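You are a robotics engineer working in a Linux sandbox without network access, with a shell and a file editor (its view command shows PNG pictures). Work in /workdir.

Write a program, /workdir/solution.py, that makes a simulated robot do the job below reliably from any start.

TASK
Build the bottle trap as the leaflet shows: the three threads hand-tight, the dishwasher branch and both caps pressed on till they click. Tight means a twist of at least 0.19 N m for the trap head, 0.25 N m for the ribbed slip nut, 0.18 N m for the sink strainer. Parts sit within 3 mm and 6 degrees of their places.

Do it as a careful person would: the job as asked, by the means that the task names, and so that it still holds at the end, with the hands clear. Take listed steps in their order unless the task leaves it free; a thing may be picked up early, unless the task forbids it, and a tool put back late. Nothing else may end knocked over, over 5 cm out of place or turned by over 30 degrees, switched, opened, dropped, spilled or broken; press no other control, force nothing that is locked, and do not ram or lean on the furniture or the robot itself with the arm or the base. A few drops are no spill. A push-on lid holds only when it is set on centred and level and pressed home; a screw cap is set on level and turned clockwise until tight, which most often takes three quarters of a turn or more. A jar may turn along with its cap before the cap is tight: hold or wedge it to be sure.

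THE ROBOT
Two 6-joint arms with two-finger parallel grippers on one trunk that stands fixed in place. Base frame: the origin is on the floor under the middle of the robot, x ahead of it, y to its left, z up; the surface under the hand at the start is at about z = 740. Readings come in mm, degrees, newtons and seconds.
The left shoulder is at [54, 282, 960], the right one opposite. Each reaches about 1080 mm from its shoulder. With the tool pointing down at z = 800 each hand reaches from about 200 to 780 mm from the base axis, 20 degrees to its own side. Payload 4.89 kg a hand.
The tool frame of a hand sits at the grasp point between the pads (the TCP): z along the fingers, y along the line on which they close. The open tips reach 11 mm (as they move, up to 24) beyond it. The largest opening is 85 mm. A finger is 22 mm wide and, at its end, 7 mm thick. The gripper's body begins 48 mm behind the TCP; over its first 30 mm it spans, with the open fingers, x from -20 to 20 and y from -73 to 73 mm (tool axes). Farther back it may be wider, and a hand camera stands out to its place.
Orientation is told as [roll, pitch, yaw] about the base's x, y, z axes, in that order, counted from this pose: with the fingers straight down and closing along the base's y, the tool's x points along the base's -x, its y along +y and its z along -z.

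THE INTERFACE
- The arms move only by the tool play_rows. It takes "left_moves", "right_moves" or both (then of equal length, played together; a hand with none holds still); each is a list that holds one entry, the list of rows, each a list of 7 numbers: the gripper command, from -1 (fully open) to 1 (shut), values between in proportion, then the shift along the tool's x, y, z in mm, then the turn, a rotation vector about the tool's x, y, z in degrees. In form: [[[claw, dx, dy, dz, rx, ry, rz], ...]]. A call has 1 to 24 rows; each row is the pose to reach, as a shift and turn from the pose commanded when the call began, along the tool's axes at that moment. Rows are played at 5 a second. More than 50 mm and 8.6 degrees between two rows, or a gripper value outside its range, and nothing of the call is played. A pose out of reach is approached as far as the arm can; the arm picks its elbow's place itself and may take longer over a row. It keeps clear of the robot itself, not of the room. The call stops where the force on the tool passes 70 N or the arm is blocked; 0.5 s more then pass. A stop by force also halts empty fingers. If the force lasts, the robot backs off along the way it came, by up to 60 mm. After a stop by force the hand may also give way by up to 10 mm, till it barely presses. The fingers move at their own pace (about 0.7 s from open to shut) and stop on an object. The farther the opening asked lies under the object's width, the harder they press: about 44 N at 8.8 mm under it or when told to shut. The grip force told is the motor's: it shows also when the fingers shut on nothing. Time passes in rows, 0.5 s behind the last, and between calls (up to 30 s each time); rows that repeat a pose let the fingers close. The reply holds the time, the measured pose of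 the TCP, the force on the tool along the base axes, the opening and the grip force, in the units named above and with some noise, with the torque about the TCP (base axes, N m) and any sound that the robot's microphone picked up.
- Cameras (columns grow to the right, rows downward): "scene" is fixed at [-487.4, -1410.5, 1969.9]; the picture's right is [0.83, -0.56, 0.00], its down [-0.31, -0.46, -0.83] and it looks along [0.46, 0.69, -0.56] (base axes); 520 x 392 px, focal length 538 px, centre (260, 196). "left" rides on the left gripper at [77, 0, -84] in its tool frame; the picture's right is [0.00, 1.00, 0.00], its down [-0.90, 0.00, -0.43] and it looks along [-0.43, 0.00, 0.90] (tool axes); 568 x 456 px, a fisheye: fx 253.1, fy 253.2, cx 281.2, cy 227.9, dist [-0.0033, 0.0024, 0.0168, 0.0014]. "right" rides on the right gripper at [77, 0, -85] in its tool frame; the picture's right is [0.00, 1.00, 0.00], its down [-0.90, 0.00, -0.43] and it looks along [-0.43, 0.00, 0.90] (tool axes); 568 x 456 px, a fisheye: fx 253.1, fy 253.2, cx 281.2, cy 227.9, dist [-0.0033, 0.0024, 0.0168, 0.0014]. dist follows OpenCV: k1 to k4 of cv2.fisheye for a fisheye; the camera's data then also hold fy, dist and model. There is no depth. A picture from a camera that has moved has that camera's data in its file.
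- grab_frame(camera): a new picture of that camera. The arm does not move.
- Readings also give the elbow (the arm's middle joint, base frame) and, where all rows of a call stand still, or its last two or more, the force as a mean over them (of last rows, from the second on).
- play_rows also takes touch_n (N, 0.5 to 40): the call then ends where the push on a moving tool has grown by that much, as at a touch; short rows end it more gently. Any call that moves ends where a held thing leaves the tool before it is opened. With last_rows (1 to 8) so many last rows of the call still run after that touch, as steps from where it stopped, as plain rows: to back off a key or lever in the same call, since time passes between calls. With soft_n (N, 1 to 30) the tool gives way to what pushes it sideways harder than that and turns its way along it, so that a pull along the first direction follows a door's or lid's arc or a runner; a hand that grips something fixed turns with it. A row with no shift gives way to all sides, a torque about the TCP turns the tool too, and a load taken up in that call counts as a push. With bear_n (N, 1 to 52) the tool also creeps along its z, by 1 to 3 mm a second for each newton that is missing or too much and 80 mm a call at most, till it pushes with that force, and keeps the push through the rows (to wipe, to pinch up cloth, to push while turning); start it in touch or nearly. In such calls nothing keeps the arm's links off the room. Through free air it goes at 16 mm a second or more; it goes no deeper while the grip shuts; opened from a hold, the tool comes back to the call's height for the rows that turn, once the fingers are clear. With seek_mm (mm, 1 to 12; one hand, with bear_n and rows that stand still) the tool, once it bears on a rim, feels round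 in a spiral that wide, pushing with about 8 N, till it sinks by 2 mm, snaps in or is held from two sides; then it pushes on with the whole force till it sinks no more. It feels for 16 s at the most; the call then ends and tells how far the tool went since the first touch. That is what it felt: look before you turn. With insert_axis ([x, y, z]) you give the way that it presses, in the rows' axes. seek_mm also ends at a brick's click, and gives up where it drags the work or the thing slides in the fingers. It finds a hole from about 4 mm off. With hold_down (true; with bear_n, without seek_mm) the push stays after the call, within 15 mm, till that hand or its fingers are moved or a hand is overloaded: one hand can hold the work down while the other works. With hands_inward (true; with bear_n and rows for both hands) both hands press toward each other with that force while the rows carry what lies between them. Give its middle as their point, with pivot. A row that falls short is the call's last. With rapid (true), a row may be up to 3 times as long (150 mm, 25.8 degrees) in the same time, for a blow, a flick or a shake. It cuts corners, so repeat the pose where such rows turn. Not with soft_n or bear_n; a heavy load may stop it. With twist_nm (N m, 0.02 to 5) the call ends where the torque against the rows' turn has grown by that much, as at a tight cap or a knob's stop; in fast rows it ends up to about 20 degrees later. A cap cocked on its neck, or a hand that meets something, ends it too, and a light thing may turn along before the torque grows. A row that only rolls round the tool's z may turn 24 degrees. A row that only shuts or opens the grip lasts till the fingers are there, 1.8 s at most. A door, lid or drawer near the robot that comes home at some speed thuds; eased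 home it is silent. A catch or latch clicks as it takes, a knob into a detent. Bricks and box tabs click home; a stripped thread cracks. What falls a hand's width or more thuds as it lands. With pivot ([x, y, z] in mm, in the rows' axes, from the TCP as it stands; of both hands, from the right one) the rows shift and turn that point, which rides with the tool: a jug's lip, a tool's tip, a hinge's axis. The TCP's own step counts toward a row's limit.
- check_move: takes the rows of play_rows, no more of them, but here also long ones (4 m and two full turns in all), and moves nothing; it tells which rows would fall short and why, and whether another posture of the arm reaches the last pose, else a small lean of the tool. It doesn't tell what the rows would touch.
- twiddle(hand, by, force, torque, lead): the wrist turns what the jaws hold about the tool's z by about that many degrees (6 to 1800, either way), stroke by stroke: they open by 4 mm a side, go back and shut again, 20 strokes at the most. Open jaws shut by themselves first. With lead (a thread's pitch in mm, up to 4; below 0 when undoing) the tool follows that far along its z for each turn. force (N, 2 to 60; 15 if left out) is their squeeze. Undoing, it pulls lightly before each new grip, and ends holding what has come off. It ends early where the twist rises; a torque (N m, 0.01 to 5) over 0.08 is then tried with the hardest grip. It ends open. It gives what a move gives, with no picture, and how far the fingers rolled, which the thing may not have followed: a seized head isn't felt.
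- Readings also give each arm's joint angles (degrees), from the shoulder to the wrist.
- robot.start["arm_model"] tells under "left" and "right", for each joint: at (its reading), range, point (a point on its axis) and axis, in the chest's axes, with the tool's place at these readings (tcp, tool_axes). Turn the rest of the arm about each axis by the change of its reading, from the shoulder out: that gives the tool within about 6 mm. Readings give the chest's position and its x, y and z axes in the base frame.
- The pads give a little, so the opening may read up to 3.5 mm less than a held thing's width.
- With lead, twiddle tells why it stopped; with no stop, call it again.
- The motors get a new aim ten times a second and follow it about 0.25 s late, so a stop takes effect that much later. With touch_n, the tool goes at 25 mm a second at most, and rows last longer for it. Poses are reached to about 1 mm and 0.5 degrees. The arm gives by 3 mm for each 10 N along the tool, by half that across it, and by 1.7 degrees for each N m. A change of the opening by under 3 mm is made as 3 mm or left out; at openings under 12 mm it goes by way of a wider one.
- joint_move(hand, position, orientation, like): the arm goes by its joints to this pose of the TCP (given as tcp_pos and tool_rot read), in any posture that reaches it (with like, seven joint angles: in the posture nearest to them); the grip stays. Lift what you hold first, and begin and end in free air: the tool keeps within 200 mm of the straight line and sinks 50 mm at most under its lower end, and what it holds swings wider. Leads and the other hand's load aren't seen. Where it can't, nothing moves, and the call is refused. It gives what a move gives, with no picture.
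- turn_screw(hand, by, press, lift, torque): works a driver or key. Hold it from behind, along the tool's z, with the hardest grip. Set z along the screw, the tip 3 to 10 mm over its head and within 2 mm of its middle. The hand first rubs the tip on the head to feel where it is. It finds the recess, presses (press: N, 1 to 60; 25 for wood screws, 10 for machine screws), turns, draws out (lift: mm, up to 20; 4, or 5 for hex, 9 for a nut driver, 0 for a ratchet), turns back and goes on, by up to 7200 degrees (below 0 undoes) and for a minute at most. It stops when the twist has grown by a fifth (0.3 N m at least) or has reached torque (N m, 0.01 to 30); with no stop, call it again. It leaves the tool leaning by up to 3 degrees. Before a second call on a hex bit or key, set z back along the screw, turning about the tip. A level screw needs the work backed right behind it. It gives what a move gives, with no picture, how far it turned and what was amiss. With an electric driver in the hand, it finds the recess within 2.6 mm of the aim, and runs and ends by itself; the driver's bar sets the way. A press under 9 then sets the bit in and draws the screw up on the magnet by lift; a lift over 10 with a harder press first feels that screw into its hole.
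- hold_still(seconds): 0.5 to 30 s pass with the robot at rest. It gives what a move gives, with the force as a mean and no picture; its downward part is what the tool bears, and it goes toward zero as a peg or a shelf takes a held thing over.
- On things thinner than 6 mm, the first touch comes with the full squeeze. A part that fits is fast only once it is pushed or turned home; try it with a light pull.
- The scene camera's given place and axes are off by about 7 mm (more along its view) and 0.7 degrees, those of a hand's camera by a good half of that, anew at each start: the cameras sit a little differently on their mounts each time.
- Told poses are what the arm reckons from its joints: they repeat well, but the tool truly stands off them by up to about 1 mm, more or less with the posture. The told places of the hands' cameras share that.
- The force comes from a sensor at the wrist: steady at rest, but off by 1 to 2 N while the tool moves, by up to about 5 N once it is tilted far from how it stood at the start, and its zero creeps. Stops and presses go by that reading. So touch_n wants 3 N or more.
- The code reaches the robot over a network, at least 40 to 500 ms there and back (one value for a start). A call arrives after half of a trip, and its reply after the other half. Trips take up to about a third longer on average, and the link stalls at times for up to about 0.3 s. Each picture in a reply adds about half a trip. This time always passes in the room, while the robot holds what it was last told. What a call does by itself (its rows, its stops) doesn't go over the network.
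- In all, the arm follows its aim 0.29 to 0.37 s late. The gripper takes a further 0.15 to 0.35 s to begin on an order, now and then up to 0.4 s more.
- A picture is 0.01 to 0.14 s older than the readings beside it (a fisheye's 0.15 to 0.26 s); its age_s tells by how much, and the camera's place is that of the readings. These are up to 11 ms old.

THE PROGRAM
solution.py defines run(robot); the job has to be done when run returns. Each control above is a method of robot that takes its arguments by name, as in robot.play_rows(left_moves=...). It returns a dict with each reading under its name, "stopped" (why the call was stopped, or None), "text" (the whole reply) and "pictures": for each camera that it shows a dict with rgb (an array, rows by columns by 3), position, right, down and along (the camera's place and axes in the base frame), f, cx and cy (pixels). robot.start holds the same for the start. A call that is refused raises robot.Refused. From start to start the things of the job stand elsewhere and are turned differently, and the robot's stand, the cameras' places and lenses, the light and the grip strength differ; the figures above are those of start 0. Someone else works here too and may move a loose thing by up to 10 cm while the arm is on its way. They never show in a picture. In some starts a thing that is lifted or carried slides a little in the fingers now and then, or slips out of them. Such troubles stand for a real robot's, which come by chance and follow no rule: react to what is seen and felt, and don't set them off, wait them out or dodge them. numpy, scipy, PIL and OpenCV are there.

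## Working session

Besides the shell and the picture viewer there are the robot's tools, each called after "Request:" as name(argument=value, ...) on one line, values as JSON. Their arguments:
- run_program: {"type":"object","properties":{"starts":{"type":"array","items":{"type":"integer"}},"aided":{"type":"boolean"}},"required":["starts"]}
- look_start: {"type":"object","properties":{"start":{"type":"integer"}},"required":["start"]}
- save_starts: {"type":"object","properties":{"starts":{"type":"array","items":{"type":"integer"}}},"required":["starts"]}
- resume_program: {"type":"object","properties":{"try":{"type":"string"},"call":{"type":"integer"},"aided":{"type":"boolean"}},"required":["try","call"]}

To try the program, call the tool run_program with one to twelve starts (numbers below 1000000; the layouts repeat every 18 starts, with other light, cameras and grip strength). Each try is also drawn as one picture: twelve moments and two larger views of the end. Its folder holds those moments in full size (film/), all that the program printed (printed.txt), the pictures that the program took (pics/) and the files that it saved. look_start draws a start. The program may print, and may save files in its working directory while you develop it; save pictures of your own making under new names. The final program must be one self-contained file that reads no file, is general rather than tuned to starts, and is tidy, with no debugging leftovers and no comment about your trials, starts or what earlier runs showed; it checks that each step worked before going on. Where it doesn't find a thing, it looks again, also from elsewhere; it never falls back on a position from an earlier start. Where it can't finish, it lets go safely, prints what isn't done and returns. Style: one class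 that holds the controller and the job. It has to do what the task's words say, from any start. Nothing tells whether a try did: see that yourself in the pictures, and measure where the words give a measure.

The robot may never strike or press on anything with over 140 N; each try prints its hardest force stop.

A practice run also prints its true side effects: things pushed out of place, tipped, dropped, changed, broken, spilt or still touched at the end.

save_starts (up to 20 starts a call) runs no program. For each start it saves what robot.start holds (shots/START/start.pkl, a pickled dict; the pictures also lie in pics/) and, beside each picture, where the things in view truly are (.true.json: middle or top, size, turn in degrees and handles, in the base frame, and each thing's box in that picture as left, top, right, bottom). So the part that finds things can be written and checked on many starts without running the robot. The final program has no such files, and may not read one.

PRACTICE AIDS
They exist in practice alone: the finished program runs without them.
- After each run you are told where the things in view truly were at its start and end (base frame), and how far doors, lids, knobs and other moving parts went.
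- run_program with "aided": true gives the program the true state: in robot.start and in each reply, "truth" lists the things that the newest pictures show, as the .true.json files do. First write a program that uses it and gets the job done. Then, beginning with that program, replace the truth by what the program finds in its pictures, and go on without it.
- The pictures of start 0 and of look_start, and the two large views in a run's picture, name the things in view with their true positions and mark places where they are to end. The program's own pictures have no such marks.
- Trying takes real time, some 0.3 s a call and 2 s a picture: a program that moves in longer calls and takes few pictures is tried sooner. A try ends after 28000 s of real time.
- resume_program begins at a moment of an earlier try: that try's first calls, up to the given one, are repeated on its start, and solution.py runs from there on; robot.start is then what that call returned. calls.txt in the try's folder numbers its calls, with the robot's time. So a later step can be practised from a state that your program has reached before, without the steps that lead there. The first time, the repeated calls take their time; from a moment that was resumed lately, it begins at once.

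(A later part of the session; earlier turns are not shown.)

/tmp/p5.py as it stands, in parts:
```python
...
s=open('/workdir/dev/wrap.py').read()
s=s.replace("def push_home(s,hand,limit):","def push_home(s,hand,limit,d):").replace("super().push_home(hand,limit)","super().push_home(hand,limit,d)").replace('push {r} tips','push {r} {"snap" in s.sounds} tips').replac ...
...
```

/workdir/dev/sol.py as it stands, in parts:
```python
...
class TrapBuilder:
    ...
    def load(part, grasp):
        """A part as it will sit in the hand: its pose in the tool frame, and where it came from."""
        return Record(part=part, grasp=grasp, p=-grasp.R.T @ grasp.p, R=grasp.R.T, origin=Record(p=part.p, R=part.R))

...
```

```bash
cd /workdir/dev/src; cat 4_vision.py 5_room.py
```

```text
    # ---------------------------------------------------------------- seeing

    def snap(self, hand):
        self.stay(hand)
        return self.view(hand, self.robot.grab_frame(camera=hand)["pictures"][hand])

    def view(self, hand, picture):
        """A picture made ready: which pixels show the room, its tones for finding edges and its hues for finding parts."""
        tcp, R = self.pose(hand)
        view = Record(hand=hand, tcp=tcp, R=R, position=np.array(picture["position"]), dist=list(picture["dist"]),
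                      axes=np.array([picture["right"], picture["down"], picture["along"]]),
                      f=np.array([picture["f"], picture["fy"]]), centre=np.array([picture["cx"], picture["cy"]]))
        rgb = cv2.GaussianBlur(picture["rgb"].astype(np.float32), (0, 0), 0.6) + 8
        height, width = rgb.shape[:2]
        free = cv2.circle(np.zeros((height, width), np.uint8), (width // 2, height // 2), 280, 1, -1)
        paint(free, self.project(view, finger_corners(self.now[hand + "_finger_gap"]) @ R.T + tcp), 0)
        view.free = cv2.erode(free, np.ones((5, 5)), borderValue=0)
        view.wood = np.median(rgb[height // 8:height // 2, width // 4:-width // 4].reshape(-1, 3), 0)
        rgb /= self.wood.get(hand, view.wood)
        view.tones = rgb @ np.array([[0.33, -1.2, 1.5], [0.34, -1.2, -1.5], [0.33, 2.4, 0]], np.float32)
        view.hues = np.log(rgb) @ np.array([[1 / 3, 1, -0.5], [1 / 3, -1, -0.5], [1 / 3, 0, 1]], np.float32)
        background = cv2.medianBlur(np.clip(view.hues[..., 2] * 400 + 128, 68, 140).astype(np.uint8), 61)
        view.hues[..., 2] -= background / np.float32(400) - 0.32
        return view

    def eye(self, view):
        return view.position + self.mount[view.hand][:3] @ view.axes

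    def project(self, view, points):
        c = (points - self.eye(view)) @ (turn(self.mount[view.hand][3:]) @ view.axes).T
        r = np.hypot(c[..., 0], c[..., 1]) + 1e-9
        theta = np.minimum(np.arctan2(r, c[..., 2]), 1.4)
        theta = theta * np.polyval([*view.dist[::-1], 1], theta ** 2)
        return c[..., :2] * (theta / r)[..., None] * view.f + view.centre

    def sample(self, view, image, grid):
        return cv2.remap(image, self.project(view, grid).astype(np.float32), None, cv2.INTER_LINEAR)

    def visible(self, view, points, rods):
        pixel = np.clip(self.project(view, points).round().astype(int), 0, np.array(view.free.shape[::-1]) - 1)
        return (view.free[pixel[:, 1], pixel[:, 0]] > 0) & ~hidden(points, self.eye(view), rods)

    def edges(self, view, rods, others, reach, shift):
        """Pairs points of the outline with edges within reach pixels, after a common shift of up to shift pixels."""
        points, tangents = outline(rods, self.eye(view))
        seen = self.visible(view, points, np.vstack([rods, *others]))
        if seen.sum() < 8:
            return None
        points, pixel = points[seen], self.project(view, points[seen])
        normal = unit(self.project(view, points + 0.1 * tangents[seen]) - pixel)[:, ::-1] * [1, -1]
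        span = np.ceil(1.5 * shift + 2.5 * reach + 1)
        steps = np.arange(-span, span + 0.1, 0.5)
        lines = cv2.remap(view.tones, (pixel[:, None] + steps[:, None] * normal[:, None]).astype(np.float32), None,
                          cv2.INTER_CUBIC, borderMode=cv2.BORDER_REPLICATE)
        slope = np.linalg.norm(np.gradient(lines, 0.5, axis=1), axis=2)
        slope = slope / (slope + 0.08)
        rows = np.arange(len(points))
        shifts = normal @ np.mgrid[-shift:shift + 0.1, -shift:shift + 0.1].reshape(2, -1)
        ridge = slope - cv2.blur(slope, (13, 1))
        expected = shifts[:, ridge[rows[:, None], np.round(2 * (shifts + span)).astype(int)].sum(0).argmax()]
        peak = (slope[:, 1:-1] >= slope[:, :-2]) & (slope[:, 1:-1] > slope[:, 2:])
        k = 1 + (slope[:, 1:-1] * peak * np.exp(-0.5 * ((steps[1:-1] - expected[:, None]) / reach) ** 2)).argmax(1)
        a, b, c = slope[rows, k - 1], slope[rows, k], slope[rows, k + 1]
        offset = steps[k] + np.clip(0.25 * (a - c) / (a - 2 * b + c - 1e-9), -0.25, 0.25)
        weight = np.clip((b - 0.15) / 0.4, 0, 1) * np.exp(-0.5 * ((offset - expected) / (1.5 * reach)) ** 2)
        return Record(view=view, points=points, normal=normal, target=(pixel * normal).sum(1) + offset, weight=weight,
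                      support=weight * (abs(offset) < 1))

    def fit(self, part, p, R, views, spread, others=(), shift=4, axes=np.eye(3), mount=None):
        """Fits a part's outline to the pictures. spread tells how far its place (mm) and its turn (degrees) may be off,
        along these axes. With mount, that hand's camera is corrected too. support is the share of outline seen."""
        mid = middle(part.rods)
        centre, R0 = p + R @ mid, R
        x, scale = (np.r_[np.zeros(6), self.mount[mount]], np.r_[spread, 4, 4, 4, 0.5, 0.5, 0.5]) if mount else \
            (np.zeros(6), np.array(spread))

        def misses(x):
            if mount:
                self.mount[mount] = x[6:]
            Q = turn(x[3:6]) @ R0
            e = np.concatenate([np.sqrt(m.weight) * ((self.project(m.view, m.local @ Q.T + centre + x[:3]) * m.normal).sum(1)
                                                     - m.target) for m in matches])
            return np.r_[e / (1 + (e / (0.7 * reach)) ** 2) ** 0.25, 1.5 * np.r_[x[:3] @ axes, x[3:6] @ axes, x[6:]] / scale]

        for i, reach in enumerate((2, 2, 1.5, 1, 1) if mount else (2, 1.5, 1, 1)):
            matches = [m for m in (self.edges(v, placed(part.rods, p, R), others, reach, shift * (i == 0)) for v in views) if m]
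            if not matches:
                return Record(p=p, R=R, support=0)
            for m in matches:
                m.local = (m.points - p) @ R - mid
            for _ in range(2):
                e = misses(x)
                slopes = np.array([(misses(x + 1e-3 * u) - e) / 1e-3 for u in np.eye(len(x))]).T
                x = x - np.linalg.lstsq(slopes, e, rcond=None)[0]
            misses(x)
            R = turn(x[3:6]) @ R0
            p = centre + x[:3] - R @ mid
        return Record(p=p, R=R, support=np.concatenate([m.support for m in matches]).mean())

    def likeness(self, part, view):
        """How well each pixel has the part's colour, from -1 to 1."""
        low, high = np.array(COLOURS[part.colour]).T
        hues = view.hues.copy()
        if part.colour in ("dark", "black"):
            hues[..., 2] += 0.25 * np.clip(-hues[..., 0] - 0.6, 0, 0.8)
        return np.clip((np.minimum(hues - low, high - hues) / [0.2, 0.07, 0.06]).min(2), -1, 1).astype(np.float32)

    def region(self, view, corners):
        """The pixels within a flat piece of the fixture."""
        corners = self.stand.p + np.array(corners) @ self.stand.R.T
        border = np.concatenate([np.linspace(a, b, 20) for a, b in zip(np.roll(corners, 1, 0), corners)])
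        return cv2.fillPoly(np.zeros_like(view.free), [self.project(view, border).round().astype(np.int32)], 1) > 0

    def evidence(self, part, view, others):
        """The likeness outside the known things, and a second layer that tells where that is.
        On the stand's plate only what differs from the plate counts."""
        likeness, seen = self.likeness(part, view), view.free.copy()
        for rods in others:
            paint(seen, self.project(view, rims(rods)), 0)
        seen[self.region(view, LEAFLET) | self.region(view, OFF_TABLE)] = 0
        plate = self.region(view, np.array(PLATE) * [1.03, 1.03, 1]) & (seen > 0)
        if plate.any():
            change = (view.hues[plate] - np.median(view.hues[plate], 0)) / [0.4, 0.15, 0.25]
            change = change[:, 0] if part.colour == "pale" else np.linalg.norm(change, axis=1)
            likeness[plate] = np.minimum(likeness[plate], np.clip(2 * change - 2, -0.5, 1))
        return np.dstack([np.where(seen, likeness, np.minimum(likeness, 0) * view.free), seen]).astype(np.float32)

    def match(self, part, views, centre, ground, turns, reach):
        """Slides the part's silhouette, resting on the ground in each of these turns, over the evidence.
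        Gives the best score, middle and turn."""
        mid = middle(part.rods)
        shapes = [placed(part.rods, -R @ mid, R) for R in turns]
        centre = at_height(centre, ground - lowest(shapes[0]) + 8 * self.on_peg(part, centre))
        standing_tall = shapes[0][0, 5] > 60
        top = np.array([0, 0, shapes[0][0, 5] - 15]) * standing_tall
        cell = np.clip(np.linalg.norm(rims(shapes[0]), axis=2).max() / 16, 1, 3) if not standing_tall else 2
        n, scores = int(reach / cell), 0
        for view, evidence in views:
            eye, plane = self.eye(view), centre + top

            def flat(rods, inner=False):
                points = rims(rods, inner) + centre
                points = eye + (points - eye) * (plane[2] - eye[2]) / np.minimum(points[..., 2:] - eye[2], -30)
                return (points - plane)[..., 1::-1] / cell

            m = int(max(abs(flat(rods)).max() for rods in shapes) + 4)
            steps = np.arange(-m - n, m + n + 1) * cell
            image = self.sample(view, evidence[..., 0], plane + np.dstack(np.broadcast_arrays(steps[:, None], steps, 0)))
            layers = []
            for rods in shapes:
                body = np.zeros((2 * m + 1, 2 * m + 1), np.float32)
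                paint(body, flat(rods) + m, 1)
                band = cv2.dilate(body, np.ones((5, 5))) - body
                if standing_tall:       # lower down it mirrors the board's colour
                    body[:] = 0
                    paint(body, flat(np.array([post(rods[0, 6], top[2] - 15, top[2] + 15)])) + m, 1)
                elif len(rods) == 1 and 1 < rods[0, 5] < 15:
                    paint(body, flat(rods, inner=True)[:, 16:] + m, 0)
                layers.append(cv2.matchTemplate(image, body / body.sum() - band / band.sum(), cv2.TM_CCORR) / 2)
            scores = scores + np.array(layers) / len(views)
        i, j, k = np.unravel_index(scores.argmax(), scores.shape)
        return scores.max(), centre + [(j - n) * cell, (k - n) * cell, 0], turns[i]

    def seeds(self, part, views, near):
        """Places on the table that show the part's colour, for a ring all round them, the likeliest first."""
        grid = self.stand.p + np.dstack(np.broadcast_arrays(np.arange(-230, 220, 4.0)[:, None], np.arange(-600, 540, 4.0), 0))
        heat, radii = 0, 4 * np.hypot(*np.mgrid[-8:9, -8:9])
        wall = abs(radii - part.rods[0, 6] + 4) < 5
        kernel = 2 * wall / wall.sum() - ~wall / (~wall).sum()
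        for z in (4, 12) if part.ring else (12, 35, 150)[:2 + (part.rods[0, 5] > 100)]:
            total = sum(self.sample(view, evidence, grid + z * UP) * np.exp(-(apart(grid, view.position) / 300) ** 2)[..., None]
                        for view, evidence in views)
            share = total[..., 0] / (total[..., 1] + 0.3)
            heat = np.maximum(heat, cv2.filter2D(np.maximum(share, 0), -1, kernel) if part.ring else
                              cv2.GaussianBlur(np.maximum(share, 0), (0, 0), min(part.rods[:, 6].max() / 8, 3)))
        peaks = (heat == maximum_filter(heat, 13)) & (heat > 0.08) & (near is None or apart(grid, near) < 150)
        return list(grid[peaks][np.argsort(-heat[peaks])[:12]]) + ([] if near is None else [near])

    def propped(self, part, pose, views, others):
        """The part leaning on a step or on something beside it, if there is any and that fits clearly better."""
        mid, best = middle(part.rods), pose
        centre, reach = pose.p + pose.R @ mid, np.linalg.norm(rims(part.rods) - mid, axis=2).max()
        around = at_height(centre, BOARD + 8) + reach * np.array([heading(way) for way in range(0, 360, 20)])
        if np.ptp(self.level(around)) > 0 or self.clearance(around, part.name, floor=99) < 3:
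            for way in range(0, 360, 60):
                R = turn(heading(way), 22) @ pose.R
                leaning = self.fit(part, centre - R @ mid, R, views, [5, 5, 6, 12, 12, 12], others, shift=3)
                if leaning.support > max(best.support, pose.support + 0.08):
                    best = leaning
        return best

    def detect(self, part, views, others, near=None):
        """The poses in which the part may rest in these pictures, the best first. quality adds colour and outline."""
        views = [(view, self.evidence(part, view, others)) for view in views]
        mid, rough, found = middle(part.rods), [], []
        for seed in self.seeds(part, views, near):
            best = sorted(views, key=lambda v: apart(v[0].position, seed)
                          - 500 * self.sample(*v, seed[None, None] + 20 * UP)[0, 0, 1])[:3]
            levels = set(self.level(seed + 22 * np.array([heading(way) for way in range(0, 360, 45)])))
            rests = list(product([(0, 0)] + part.rests, levels))
            if len(levels) > 1 and len(part.rods) < 3 and not part.ring:
                rests.append((LEANING[0], min(levels)))
            for (lean, roll), ground in rests:
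                yaws = range(0, 180 if lean == 90 else 360, 20) if part.aim is not None or lean % 180 else [0]
                turns = [turn(UP, yaw) @ turn(LEFT, lean) @ turn(UP, roll) for yaw in yaws]
                score, centre, R = self.match(part, best, seed, ground, turns, 15 + abs(part.rods[:, :6]).max() / 2.5)
                if not any(np.linalg.norm(centre - p) < 6 and Q[2, 2] == R[2, 2] and np.trace(Q.T @ R) > 2.7
                           for _, p, Q, *_ in rough):
                    rough.append((score, centre, R, ground, best, len(yaws) > 1))
        for _, centre, R, ground, best, turning in sorted(rough, key=lambda r: -r[0])[:8]:
            for fan in (6, 2):
                turns = [turn(UP, fan * k) @ R for k in range(-2 * turning, 2 * turning + 1)]
                score, centre, R = self.match(part, best, centre, ground, turns, 12)
            give = 8 if 1 < tilt(R) < 179 else 0.01
            pose = self.fit(part, centre - R @ mid, R, [view for view, _ in best], [9, 9, 3, give, give, 8], others, shift=3)
            if pose.support < 0.55 and score > 0.25 and len(found) < 3:
                pose = self.propped(part, pose, [view for view, _ in best], others)
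            pose.score, pose.quality = score, score + pose.support
            found.append(pose)
        return sorted(found, key=lambda pose: -pose.quality)

    # ---------------------------------------------------------------- keeping clear

    def level(self, points):
        """The height of the stand's plate, the board or the table under these points."""
        x, y, _ = ((points - self.stand.p) @ self.stand.R).T
        return np.where((abs(x - 55) < 255) & (abs(y) < 350), BOARD, TABLE) + 12 * ((abs(x) < 55) & (abs(y) < 70))

    def on_peg(self, part, p):
        """Whether a part at this place is a ring on one of the pegs."""
        return part.ring and distance(at_height(p, BOARD + 4)[None], self.pegs())[0] < -2

    def pegs(self):
        return placed(np.array(PEGS, float), self.stand.p, self.stand.R)

    def things(self, *but):
        """The rods of the stand's bowl and of each part whose place is known, but those named."""
        return [placed(np.array(BOWL, float), self.stand.p, self.stand.R)] + \
               [placed(part.rods, part.p, part.R) for part in self.parts.values() if part.p is not None and part.name not in but]

    def clearance(self, points, *but, floor=4):
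        """From the nearest of these points to anything in the room but the parts named.
        The board and the table count as floor mm farther, since their heights are well known."""
        rods = np.vstack([*self.things(*but), *self.planned, self.pegs()])
        x, y, z = ((points - self.stand.p) @ self.stand.R).T
        leaflet = np.maximum.reduce([0.807 * (105 - x) + 0.59 * z, abs(y) - 213, z - 267])
        plate = np.maximum.reduce([abs(x) - 55, abs(y) - 70, z - 12 + min(floor, 6)])
        board = np.maximum.reduce([abs(x - 55) - 255, abs(y) - 350, z + floor])
        return min(distance(points, rods).min(), leaflet.min(), plate.min(), board.min(), z.min() + BOARD - TABLE + floor)

    def body(self, hand, load=None):
        """Points on the hand and on what it holds, in the tool frame."""
        held, points = load or self.held[hand], hand_points(self.now[hand + "_finger_gap"])
        return np.vstack([points, skin(placed(held.part.rods, held.p, held.R))]) if held else points

    def ascent(self, hand, p, R, z):
        """The stops on the way up from a pose to a height: straight up as far as the arm reaches, then toward its foot."""
        top = at_height(p, max(p[2], z))
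        if z <= p[2] or self.joints(hand, top + 3 * UP, R) is not None:
            return [(top, R)]
        bend = [at_height(p, h) for h in np.arange(p[2], z, 8) if self.joints(hand, at_height(p, h + 6), R) is not None]
        return [(bend[-1] if bend else p, R), (self.within_reach(hand, top, R), R)]

    def route(self, hand, p, R, start=None, load=None):
        """A free way to a pose, as lists of poses: straight if it is near, else up, across and down. None if there is none.
        To plan ahead, give the pose to start from and what the hand will hold then."""
        body, start, tall = self.body(hand, load), start or self.aim[hand], self.parts["dip tube"]

        def clear(poses, margin):
            return all(self.clearance(body @ Q.T + q, load and load.part.name) > margin for q, Q in poses)

        direct = self.path(hand, start, (p, R), step=22)
        if direct and apart(p, start[0]) < 130 and clear(direct, 12):
            return [direct]
        ways = [(850, 25), (850, 8)]
        if not tall.on and (tall.p is None or min(apart(q, tall.p) for q in np.linspace(start[0], p)) < 230):
            ways.insert(0, (935, 25))       # high enough wherever the standing tube may have been moved
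        for height, margin in ways:
            for lift in range(0, 200, 20):
                up, back = (self.ascent(hand, q, Q, height + lift - (body @ Q[2]).min()) for q, Q in (start, (p, R)))
                stops = list(zip([start] + up + back[::-1], up + back[::-1] + [(p, R)]))
                legs = [self.path(hand, *ends, step=22 if ends is stops[-1] else 40) for ends in stops]
                if None in legs:
                    break
                if all(clear(self.path(hand, *ends, step=20) or leg, margin) for ends, leg in zip(stops[1:-1], legs[1:])):
                    return legs if clear(legs[-1], 3) else None
        return None

    def travel(self, hand, p, R):
        legs = self.route(hand, p, R)
        if legs is None:
            raise RuntimeError("no free way to a place")
        self.follow(hand, sum(legs, []) + [(p, R)])

    def park(self, hand):
        p = np.array([430, 430 * SIDES[hand], 1080.0])
        if apart(self.aim[hand][0], p) > 10:
            self.travel(hand, p, down(0))

    def outlook(self, hand, point, yaw, elevation, near):
        """A free pose from which the camera looks at a point along the heading yaw, from this high up and, if it can, near."""
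        R = down(yaw, max(0, 55 - elevation))
        sight = heading(yaw) * np.cos(np.radians(elevation)) - UP * np.sin(np.radians(elevation))
        body = self.body(hand) @ R.T
        for reach in range(near, near + 150, 20):
            p = point - reach * sight - R @ CAMERA
            if self.reachable(hand, (p, R)) and min(self.clearance(body + p + z * UP) for z in (0, 40, 80)) > 14:
                return p, R
        return None

    def look_at(self, hand, point, elevation=60, near=160, count=2):
        """Pictures of a point from as different sides as can be had."""
        poses = {yaw: self.outlook(hand, point, yaw, elevation, near) for yaw in range(-180, 180, 30)}
        poses, used, views = {yaw: pose for yaw, pose in poses.items() if pose}, [], []
        while poses and len(views) < count:
            present = bearing(-self.aim[hand][1][:, 0])
            yaw = min(poses, key=lambda y: poses[y][0][2] + 0.2 * abs(wrap(y - present))
                      + sum(max(0, 120 - abs(wrap(y - other))) for other in used))
            pose = poses.pop(yaw)
            if self.route(hand, *pose):
                self.travel(hand, *pose)
                used.append(yaw)
                views.append(self.snap(hand))
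        if not views:
            raise RuntimeError("no place to look from")
        return views
```

```bash
cd /workdir/dev/src; cat 2_parts.py; cat 9_job.py; cat /tmp/r1.py /tmp/r3.py /tmp/r4.py
```

```text
# Colours as ranges of log brightness, red over green and blue over both, all relative to the wooden board.
COLOURS = {
    "pale": [(-9, 9), (-0.27, 0.12), (0.055, 0.6)],
    "grey": [(-9, 0.15), (-0.27, 0.12), (0.06, 0.6)],
    "dark": [(-9, 0), (-0.27, 0.17), (0.06, 0.7)],
    "black": [(-9, -0.65), (-0.2, 0.3), (-0.2, 9)],
    "green": [(-9, 9), (-9, -0.22), (-9, 0.4)],
    "yellow": [(-9, 9), (-9, 0.25), (-9, -0.35)],
    "red": [(-9, 9), (0.35, 9), (-0.55, 9)],
    "blue": [(-9, 9), (-9, 9), (0.45, 9)],
}

# The fixture, from the foot of the stand: its bowl, the edges of its plate, the pegs for the rings, the leaflet.
BOWL = [post(32, 12, 32), post(25, 32, 78, 21.5)]
PLATE = [(-55, -70, 12), (55, -70, 12), (55, 70, 12), (-55, 70, 12)]
PEGS = [post(17, 0, 12, x=x, y=y) for x, y in ((-140, 250), (-150, -140), (-50, -300))] + \
       [post(13, 0, 31, x=x, y=y) for x, y in ((-50, -210), (50, -300))]
LEAFLET = [(105, -213, 0), (105, 213, 0), (302, 213, 267), (302, -213, 267)]
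OFF_TABLE = [(-215, -900, -12), (-215, 900, -12), (-700, 900, -12), (-700, -900, -12)]

# The parts in the leaflet's order.
#   rests    (tilt, roll) in which it may lie, besides upright;  mouth: its open end, if its outline is alike at both
#   grip     height of the fingertips on it when it is taken from above, its width there, and the squeeze under that
#   host     the part that shows where its seat is, and the seat's distance from the host's axis
#   heights  of its lower end over the board: where it first can touch the trap, where it bears, where it is home
#   way      how it is put on;  aim: the direction of its side pipe, from the stand's
#   twist    the torque to tighten it with, in N m
LYING, LEANING, UPTURNED = [(90, 0)], [(28, 0)], [(180, 0)]
BRANCH_GIVE = 1                         # degrees that the branch turns along, though held, as the strainer is tightened
PARTS = {
    "catch cup": dict(
        hand="left", colour="green", rods=[post(20.8, 0, 66, 17.6)], rests=LYING, mouth="up",
        grip=(58, 41.6, 3.5), host=("stand", 0), heights=(78, 22, 22), way="set"),
    "bowl seal": dict(
        hand="left", colour="black", rods=[post(24.9, 0, 6.2, 21.4)], rests=LEANING,
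        grip=(-5, 49.8, 0.8), host=("stand", 0), heights=(88, 78, 78), way="soft"),
    "trap head": dict(
        hand="left", colour="pale", rests=[(96, 83), (96, -83), (113, 87), (113, -87)],
        rods=[post(29, 0, 24, 25.4), post(25.4, 24, 58), post(20.4, 58, 74, 16.4), pipe(14, 20, 92, 41, 11),
              post(11.7, 50, 70, 8.3, x=64)],
        grip=(60, 40.8, 10), host=("stand", 0), heights=(88, 74, 68), way="screw", aim=-90, twist=0.36),
    "vent float": dict(
        hand="left", colour="yellow", rods=[post(7.4, 1.3, 22.7), post(6.2, 0, 24)], rests=LYING,
        grip=(17, 14.8, 8), host=("trap head", 64), heights=(138, 123, 123), way="set"),
    "vent cap": dict(
        hand="left", colour="grey", rods=[post(15.3, 0, 23.9, 12.6), post(13.4, 23.9, 26)], rests=LYING + UPTURNED, mouth="down",
        grip=(13, 30.8, 10), host=("trap head", 64), heights=(147, 129.7, 128), way="press"),
    "dip tube": dict(
        hand="right", colour="pale", rods=[post(16, 0, 165, 13)], rests=LYING, mouth="both",
        grip=(145, 32, 8), host=("trap head", 0), heights=(142, 25, 25), way="set"),
    "slip washer": dict(
        hand="right", colour="red", rods=[post(20.2, 0, 8, 16.3)], rests=LEANING,
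        grip=(-1, 40.4, 4), host=("dip tube", 0), heights=(190, 142, 142), way="set"),
    "ribbed slip nut": dict(
        hand="right", colour="pale", rods=[post(24.3, 0, 22, 16.3)], rests=LYING,
        grip=(4, 48.6, 10), host=("dip tube", 0), heights=(190, 139, 133), way="screw", twist=0.34),
    "dishwasher branch": dict(
        hand="right", colour="pale", rests=[(86, 100), (86, -100)],
        rods=[post(20, 0, 40.5), post(23.9, 40.5, 44.3), post(16.5, 44.3, 47.3, 14), pipe(8.5, 18, 56, 30),
              post(8.5, 30, 54, 5.8, x=56)],
        grip=(39.5, 47.8, 10), host=("dip tube", 0), heights=(190, 173.2, 172), way="press", aim=90 + BRANCH_GIVE),
    "spigot cap": dict(
        hand="right", colour="dark", rods=[post(11.9, 0, 18.3, 9.3), post(11.3, 18.3, 20)], rests=LYING + UPTURNED, mouth="down",
        grip=(9, 24.8, 10), host=("dishwasher branch", 56), heights=(226, 212, 210), way="press"),
    "strainer gasket": dict(
        hand="right", colour="blue", rods=[post(23.9, 0, 7, 17.6)], rests=LEANING,
        grip=(-3, 47.8, 0.8), host=("dishwasher branch", 0), heights=(219, 216, 216), way="soft"),
    "sink strainer": dict(
        hand="right", colour="pale", rests=[(77, 0)] + UPTURNED,
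        rods=[post(13.5, 0, 16), post(24, 16, 19, 10.5), post(24, 19, 38, 22.8), post(28.9, 38, 40, 22.8)],
        grip=(31, 57.8, 10), host=("dishwasher branch", 0), heights=(223, 213, 207), way="screw", twist=0.27),
    "strainer insert": dict(
        hand="right", colour="pale", rods=[post(20.4, 0, 13.5, 19), post(3, 2, 27), post(8, 27, 36.5)], rests=[(115, 0)],
        grip=(27.5, 16, 8), host=("sink strainer", 0), heights=(247, 226, 226), way="set"),
}

# The grip on the trap head's body, which is wider than its neck and so turns it more firmly.
BODY_GRIP = (44, 50.8, 10)

# How each hand holds the branch against turning while the other screws the strainer in: the point between its pads,
# its heading from the branch's side pipe and its lean, and its opening on the way in and on the branch.
BRACES = {"left": ((56, 0, 32), 180, 62, 50, 23), "right": ((0, 0, 17), -20, 75, 60, 36)}

# Where to try, one after the other, when a part catches on the rim of its seat.
NUDGES = [0 * UP] + [1.2 * heading(way) for way in (0, 180, 90, 270)] + [2.1 * heading(way) for way in (45, 225, 135, 315)] + \
         [3.2 * heading(way) for way in range(0, 360, 60)]

# The most distinct things are looked for first, so that they are not taken for others.
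SEARCH_ORDER = ["catch cup", "bowl seal", "vent float", "slip washer", "strainer gasket", "trap head", "dishwasher branch",
                "sink strainer", "ribbed slip nut", "dip tube", "strainer insert", "vent cap", "spigot cap"]


    # ---------------------------------------------------------------- the job

    def tint(self, part, pose, views, others):
        """How far the visible sides and rims of a part at this pose have its colour, from -1 to 1."""
        rods = placed(part.rods, pose.p, pose.R)
        walls = rods.copy()
        walls[:, 6] = (rods[:, 6] + np.where(rods[:, 7] > 0, rods[:, 7], 0.4 * rods[:, 6])) / 2
        points, shades = np.vstack([skin(rods), rims(walls).reshape(-1, 3)]), []
        for view in views:
            facing = hidden(points - unit(self.eye(view) - points) * 2.5, self.eye(view), rods)
            seen = points[self.visible(view, points, np.vstack([rods, *others])) & facing]
            shades += list(self.sample(view, self.likeness(part, view), seen[None])[0]) if len(seen) else []
        return np.mean(shades) if shades else -1

    def inspect(self, part):
        """Looks for the part on the trap. Returns the pictures and whether it is home."""
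        seat, R = self.seat(part)
        views = self.look_at(part.hand, seat + part.rods[:, 5].max() * UP, elevation=50, near=165)
        others, poses = self.things(part.name), []
        part.fast |= part.way == "press" and "snap" in self.sounds
        for rise in [0] if part.aim is not None and part.fast else np.arange(0, part.heights[0] - part.heights[2] + 9, 4):
            for yaw in [0] if part.aim is None else range(-12, 22, 3) if part.fast else range(0, 360, 8):
                pose = self.fit(part, seat + rise * UP, turn(UP, yaw) @ R, views, [3, 3, 2, 3, 3, 6], others, shift=3)
                pose.tint = self.tint(part, pose, views, others)
                pose.quality = pose.support + 0.5 * min(pose.tint, 0.3) + 0.15 * (rise == 0) + 0.12 * (abs(wrap(yaw)) < 18)
                poses.append(pose)
        best = max(poses, key=lambda pose: pose.quality)
        if not (part.threaded or part.fast) and (best.support < 0.3 or best.tint < -0.2):
            part.on, part.p = False, None
            raise RuntimeError("it is not on the trap")
        part.p, part.R = best.p, best.R
        home = apart(best.p + best.R[:, 2] * part.grip[0], seat) < 4 and abs(best.p[2] - seat[2]) < 2.8 and tilt(best.R) < 5
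        if home:
            level = self.fit(part, at_height(best.p, seat[2]), swing(best.R[:, 2], UP) @ best.R, views,
                             [3, 3, 0.1, 0.01, 0.01, 3], others, shift=1)
            part.p, part.R = level.p, level.R
        elif part.fast:
            part.p, part.R = seat, R
        return views, part.fast if part.way in ("screw", "press") else home

    def recover(self, part):
        """After a mishap: the hands come away from the work, and a part still held is put down safely."""
        for hand in SIDES:
            self.aim[hand], held = self.pose(hand), self.held[hand]
            if held and not part.threaded and self.gripping(hand):
                if part.on:
                    self.lift_off(part)
                self.set_aside(hand)
            elif hand == part.hand or tilt(-self.aim[hand][1]) > 10:
                self.let_go(hand, back=45 if hand == part.hand else 120)
                if held and not part.threaded:
                    part.on = apart(part.p, self.seat(part)[0]) < 60
                    lost = part.on or apart(held.origin.p, self.seat(part)[0]) < 10
                    part.p, part.R = (None, None) if lost else (held.origin.p, held.origin.R)

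    def persist(self, part, step, tries):
        """Tries a step with a part till it tells that it is done, recovering from each mishap. Returns whether it is."""
        mishap = False
        for _ in range(tries):
            try:
                if mishap:
                    self.recover(part)
                mishap = False
                if step(part):
                    return True
            except RuntimeError as trouble:
                print(f"The {part.name}: {trouble}.")
                mishap = True
        self.recover(part)
        return False

    def install(self, part):
        """One step of the leaflet, from wherever the part is. Returns whether that is settled: it is seen to be done,
        or it is the branch and goes home without a click."""
        if not part.on:
            self.sounds = ""
            self.fetch(part)
            self.put_on(part)
        views, part.done = self.inspect(part)
        if part.done and part.name == "trap head":
            self.turn_home(part)
            return part.done
        if part.done and part.name in ("dishwasher branch", "sink strainer"):
            return self.true_up(part, views)
        if part.done or part.aim is not None and part.pressed > 1:
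            return True
        print(f"The {part.name} is not home yet.")
        if part.way == "press" and not part.pressed and part.p[2] < BOARD + part.heights[1] + 3 and tilt(part.R) < 6:
            self.press(part)
            return False
        self.take_again(part, views)
        if part.threaded:
            self.screw(part)
        else:
            self.lift_off(part)
            self.put_on(part)
        return False

    def take_again(self, part, views):
        """Takes hold of a part that sits on the trap."""
        grasp = self.top_grasp(part)
        if not grasp:
            raise RuntimeError("there is no room to take it")
        self.take(part, grasp, views)

    def shortfall(self, part):
        """How many degrees, clockwise, the part's side pipe stands short of its place."""
        return wrap(bearing(part.R[:, 0]) - bearing(self.seat(part)[1][:, 0]))

    def wrench(self, head, degrees, **options):
        """Turns the head by its body, where the fingers have more hold than on its neck."""
        neck, head.grip = head.grip, BODY_GRIP
        try:
            self.take_again(head, [])
        finally:
            head.grip = neck
        self.stay(head.hand, bear_n=8)
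        self.roll(head.hand, degrees, 1, bear_n=8, **options)
        self.let_go(head.hand)

    def turn_home(self, head):
        """Brings the side pipe of the tight head to its place. The thread ends a whole number of turns from where it
        began, so a head that stays askew is unscrewed, to be set on anew."""
        for _ in range(2):
            if self.shortfall(head) > 1.8:
                self.wrench(head, self.shortfall(head) + 2.5, twist_nm=0.55)
                self.inspect(head)
        if abs(self.shortfall(head)) > 2.3:
            print(f"The trap head is tight, but stands {abs(self.shortfall(head)):.0f} degrees askew.")
            if head.redone < 2:
                head.redone, head.fast, head.done = head.redone + 1, False, False
                self.wrench(head, -24)
                self.take_again(head, [])
                self.unscrew(head)
                self.let_go(head.hand)
                head.threaded = False

    def true_up(self, top, views):
        """The branch spins freely with the tube. Where it has come askew, it is turned back by the topmost part that
        is fast on it. Returns whether there was no need to."""
        branch, cap = self.parts["dishwasher branch"], self.parts["spigot cap"]
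        if cap.done:
            offset, others = (cap.p - branch.p) @ branch.R, self.things(branch.name, cap.name)
            both = Record(rods=np.vstack([branch.rods, placed(cap.rods, offset, np.eye(3))]))
            poses = [self.fit(both, branch.p, turn(UP, yaw) @ branch.R, views, [2, 2, 0.1, 0.01, 0.01, 4], others, shift=2)
                     for yaw in range(-15, 16, 3)]
            branch.R = max(poses, key=lambda pose: pose.support).R
            cap.p = branch.p + branch.R @ offset
        short = self.shortfall(branch) + BRANCH_GIVE * top.threaded
        if abs(short) < 2:
            return True
        print(f"The dishwasher branch stands {abs(short):.0f} degrees askew.")
        top.redone += 1
        if top.redone <= 2:
            self.take_again(top, [])
            self.roll(top.hand, short, 1)
            self.let_go(top.hand)
        return top.redone > 2

    def take_off(self, part):
        part.done, part.pressed = False, 0
        if part.on:
            self.take_again(part, self.inspect(part)[0])
            if part.threaded:
                self.unscrew(part)
            part.fast = False
            self.lift_off(part)
            self.set_aside(part.hand)
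        return True

    def turn_tube_over(self):
        """The branch clicks on to only one end of the tube: goes back to that step, to do it with the other end up."""
        print("The branch does not click: the tube is taken out to be turned over.")
        for name in ("dishwasher branch", "ribbed slip nut", "slip washer", "dip tube"):
            if not self.persist(self.parts[name], self.take_off, 5):
                raise RuntimeError(f"the {name} would not come off")
        tube = self.parts["dip tube"]
        tube.last.p, tube.last.R = self.end_over_end(tube, tube.last)

    def move_away(self, part):
        self.fetch(part, make_room=False)
        self.set_aside(part.hand)
        return True

    def make_room(self):
        """Moves loose parts away from where the growing trap would be in the way of taking them."""
        order = list(self.parts.values())
        for i, part in enumerate(order):
            if part.p is None or part.done or part.ring or apart(part.p, self.stand.p) > 190:
                continue
            self.planned = [placed(earlier.rods, *self.seat(earlier)) for earlier in order[:i] if not earlier.done]
            swept = skin(placed(part.rods, part.p, part.R))
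            in_the_way = ((apart(swept, self.stand.p) < 105) & (swept[:, 2] > BOARD + 70)).any()
            blocked = tilt(part.R) < 40 and not self.top_grasp(part, room=8)
            self.planned = []
            if in_the_way or blocked:
                self.persist(part, self.move_away, 4)

    def assemble(self):
        """Goes through the steps of the leaflet that are not done yet. Returns the part that would not go on, if any."""
        for part in self.parts.values():
            if not part.done:
                if part.name == "trap head":
                    self.make_room()
                self.persist(part, self.install, 10)
                if not part.done:
                    return part
        return None

    def build(self):
        try:
            self.survey()
            for part in self.parts.values():
                able = self.mount_poses(part.hand, part, self.load(part, self.axial_grasp(part)))
                part.fitter = part.hand if able else OTHER[part.hand]
            stuck = self.assemble()
            if stuck is self.parts["dishwasher branch"] and stuck.pressed > 1:
                self.turn_tube_over()
                self.assemble()
        except (RuntimeError, LookupError, self.robot.Refused) as trouble:
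            print(f"Stopped: {trouble}.")
        for hand in SIDES:
            try:
                if self.held[hand]:
                    self.set_aside(hand)
                if self.stand.p is not None:
                    self.park(hand)
            except RuntimeError as trouble:
                print(f"The {hand} hand stays where it is: {trouble}.")
        left = [name for name, part in self.parts.items() if not part.done]
        print("Not done: " + ", ".join(left) + "." if left else "The bottle trap is built.")


def run(robot):
    TrapBuilder(robot).build()
import sys; sys.path.insert(0,'/workdir/dev')
from replay import *
c=Replay('044_start294'); h=c.parts['trap head']; print(c.stand.p,desc(h,h))
views=[c.pic(204),c.pic(208)]; v=c.pic(212,60)
found=c.detect(h,views,c.things(h.name),near=h.p+h.R@middle(h.rods))
for q in found[:4]: print(desc(h,q))
h.p,h.R=found[0].p,found[0].R; c.settle(h,views); print(desc(h,h))
k=c.fit(h,h.p,h.R,[v],[6,6,.1,1,1,3],c.things(h.name),shift=5); print(desc(h,k))
cv2.imwrite('/tmp/v.png',np.hstack([draw(c,w,[(h,h.p,h.R)],half=100,n=420) for w in views+[v]]))
import sys; sys.path.insert(0,'/workdir/dev')
from replay import *
c=Replay('044_start293'); b=c.parts['spigot cap']; print(c.stand.p,desc(b,b))
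for q in c.parts.values():
    able=c.mount_poses(q.hand,q,c.load(q,c.axial_grasp(q))); q.fitter=q.hand if able else OTHER[q.hand]
for q in c.parts.values():
    if q is b: break
    q.p,q.R=c.seat(q); q.done=q.on=True
print('fitter',b.fitter)
c.aim['left']=(np.array([430,430,1080.]),down(0))
for ids in ((610,613),):
    views=[c.pic(i) for i in ids]
    found=c.detect(b,views,c.things(b.name),near=b.p+b.R@middle(b.rods))
    for q in found[:2]: print(ids,desc(b,q))
    b.p,b.R=found[0].p,found[0].R; b.hand='right'; c.settle(b,views); print('  ->',desc(b,b))
    gs=list(c.side_grasps(b)); print(len(gs),sorted({round(angle(g.R[:,2],-UP)) for g in gs}))
    c.pick=lambda part,g,views:print('grasp',np.round(g.p,1),'slant',angle(g.R[:,2],-UP),g.width,g.room)
    c.put_down=lambda hand,place:print('place',np.round(place.p),tilt(place.R),place.merit)
    print(c.stand_up(b,[]), [np.round(s-c.stand.p) for s in c.free_spots(b,b.p)])
    b.p=np.array([419,-315,752.])
b.p,b.R=found[0].p,found[0].R; c.settle(b,views)
for g in sorted(gs,key=lambda g:-g.merit)[:66:3]:
    att=turn(g.R[:,1],90*np.sign(np.cross(g.R[:,2],g.R[:,1])@UP+1e-9)); load=c.load(b,g)
    grasp=Record(p=g.p,R=g.R,opening=g.opening); rooms=[]
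    for spot in c.free_spots(b,b.p):
        for yaw in range(0,360,30):
            R=turn(UP,yaw)@att; pts=skin(b.rods)@R.T; p=spot-at_height(R@middle(b.rods[:1]),pts[:,2].min())
            rooms.append(c.grasp_room(b,grasp,p,R))
    print(round(angle(g.R[:,2],-UP)),np.round(g.p,1),f'merit {g.merit:.1f} room {g.room:.1f} route',bool(c.route('right',*c.approach(b,g))),'tool after',round(angle(att@g.R[:,2],-UP)),'best room',round(max(rooms),1))
import sys; sys.path.insert(0,'/workdir/dev')
from replay import *
c=Replay('044_start290'); b=c.parts['vent cap']
for q in c.parts.values():
    if q is b: break
    q.p,q.R=c.seat(q); q.done=q.on=True
b.hand='left'; c.outlook=lambda *a:None
ims=[]
for ids,ends,chk in (((372,377),(380,384),387),((393,398),(401,405),408),((444,448),(451,456),459)):
    views=[c.pic(i) for i in ids]
    found=c.detect(b,views,c.things(b.name),near=np.array([590,131,765.]))
    for q in found[:2]: print(ids,desc(b,q),round(bearing(q.R[:,2])))
    b.p,b.R=found[0].p,found[0].R; b.last=None; c.settle(b,views); print('  ->',desc(b,b),round(bearing(b.R[:,2])))
    more=[c.pic(i) for i in ends]; v=c.pic(chk,43)
    k=c.fit(b,b.p,b.R,[v],[6,6,.1,1,1,3],c.things(b.name),shift=5); print('  check',desc(b,k))
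    ims.append(np.hstack([draw(c,w,[(b,b.p,b.R)],half=40,n=240) for w in views+more+[v]]))
cv2.imwrite('/tmp/v.png',np.vstack(ims))
```

```bash
cd /workdir; cat > /tmp/m1.py <<'E'
import pickle,numpy as np,cv2
D=pickle.load(open('/tmp/mouth.pkl','rb'))
RAD={'vent cap':(12.6,15.3),'spigot cap':(9.3,11.9),'catch cup':(17.6,20.8)}
def polar(patch,radii,n=36):
    a=np.radians(np.arange(0,360,360/n))
    g=np.dstack([48+2*np.outer(radii,np.cos(a)),48+2*np.outer(radii,np.sin(a))]).astype(np.float32)
    return cv2.remap(patch.astype(np.float32),g,None,cv2.INTER_LINEAR)
def old(patch,name):
    ri,ro=RAD[name]; r=np.linspace(2,ri+.5,8); s=polar(patch,r,24).ravel()
    a=np.radians(np.arange(0,360,15)); P=np.c_[np.ones(s.size),np.outer(r,np.cos(a)).ravel(),np.outer(r,np.sin(a)).ravel()]
    return (s-P@np.linalg.lstsq(P,s,rcond=None)[0]).std()
def edge(patch,name,q):
    ri,ro=RAD[name]; r=np.arange(ri-4,ri+1.1,0.5); s=polar(patch,r)
    return np.percentile(np.abs(s[4:]-s[:-4]).max(0),q)
def edge2(patch,name,q):
    ri,ro=RAD[name]; r=np.arange(ri-4,ri+0.6,0.5); s=polar(patch,r)
    return np.percentile(np.abs(s[-1]-s[:3].mean(0)),q)
rows={True:[],False:[]}
for d in D:
    name=d['name']; truet=d['label'][1]
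    flipped=abs(truet-d['tilt'])>90
    if 45<truet<135: continue
    for e,views in enumerate(d['ends']):
        vs=[p for f,p in views if f>0.6]
        if not vs: continue
        is_mouth=((e==0)==(name!='catch cup'))!=flipped
        rows[is_mouth].append((d['label'],name,[round(min(old(p,name) for p in vs),3)]+[round(min(f(p,name,q) for p in vs),3) for f in (edge,edge2) for q in (30,50,70)]))
for m in rows:
    for name in RAD:
        R=np.array([r[2] for r in rows[m] if r[1]==name])
        if len(R): print('mouth' if m else 'closed',name,len(R),'\n  min',R.min(0),'\n  med',np.median(R,0),'\n  max',R.max(0))
for d in D[:7]: print(d['label'],d['name'],round(d['tilt']),[[ (round(f,2),round(old(p,d['name']),3),round(edge(p,d['name'],50),3),round(edge2(p,d['name'],50),3)) for f,p in v if f>.6] for v in d['ends']])
E
python3 /tmp/m1.py
```

```text
mouth vent cap 3 
  min [0.227      0.47999999 0.57700002 0.847      0.426      0.50099999
 0.76899999] 
  med [0.235      0.498      0.60299999 0.90100002 0.463      0.62199998
 0.801     ] 
  max [0.251      0.56599998 0.70700002 1.04299998 0.58499998 0.69499999
 0.949     ]
mouth spigot cap 4 
  min [0.394      0.41800001 0.72000003 0.90200001 0.19599999 0.861
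 1.10899997] 
  med [0.409      0.61900002 0.86849999 1.09100002 0.2535     1.02250001
 1.20049995] 
  max [0.432      0.77600002 1.02600002 1.15999997 0.368      1.176
 1.27600002]
mouth catch cup 44 
  min [0.272      0.089      0.257      0.38800001 0.059      0.27700001
 0.52200001] 
  med [0.444      0.6945     0.8955     1.09000003 0.88800001 1.08099997
 1.25699997] 
  max [0.537      0.91299999 1.16900003 1.37       1.10399997 1.30200005
 1.54799998]
closed vent cap 44 
  min [0.028 0.021 0.034 0.065 0.011 0.025 0.047] 
  med [0.0445 0.061  0.108  0.1685 0.033  0.071  0.1045] 
  max [0.114      0.235      0.292      0.41299999 0.126      0.17200001
 0.266     ]
closed spigot cap 40 
  min [0.016 0.02  0.034 0.043 0.01  0.02  0.029] 
  med [0.027  0.042  0.0545 0.0795 0.023  0.0355 0.0525] 
  max [0.064 0.08  0.13  0.183 0.044 0.071 0.126]
('290', 0) vent cap 180 [[(np.float64(0.88), np.float64(0.105), np.float32(0.084), np.float32(0.051)), (np.float64(0.86), np.float64(0.11), np.float32(0.094), np.float32(0.048))], []]
('290', 0) vent cap 0 [[], [(np.float64(0.86), np.float64(0.114), np.float32(0.143), np.float32(0.077)), (np.float64(0.85), np.float64(0.117), np.float32(0.115), np.float32(0.072))]]
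('290', 0) vent cap 180 [[(np.float64(0.87), np.float64(0.112), np.float32(0.085), np.float32(0.045)), (np.float64(0.86), np.float64(0.082), np.float32(0.077), np.float32(0.115))], []]
('290', 90) vent cap 89 [[(np.float64(0.75), np.float64(0.488), np.float32(0.907), np.float32(0.974))], [(np.float64(0.77), np.float64(0.082), np.float32(0.137), np.float32(0.089))]]
('290', 90) vent cap 90 [[(np.float64(0.76), np.float64(0.524), np.float32(0.729), np.float32(0.902))], [(np.float64(0.76), np.float64(0.06), np.float32(0.196), np.float32(0.131))]]
('293', 180) spigot cap 179 [[(np.float64(0.84), np.float64(0.407), np.float32(1.026), np.float32(1.176)), (np.float64(0.84), np.float64(0.698), np.float32(1.309), np.float32(1.623))], []]
('293', 180) spigot cap 179 [[(np.float64(0.84), np.float64(0.394), np.float32(0.99), np.float32(1.123)), (np.float64(0.84), np.float64(0.634), np.float32(1.276), np.float32(1.439))], []]
```

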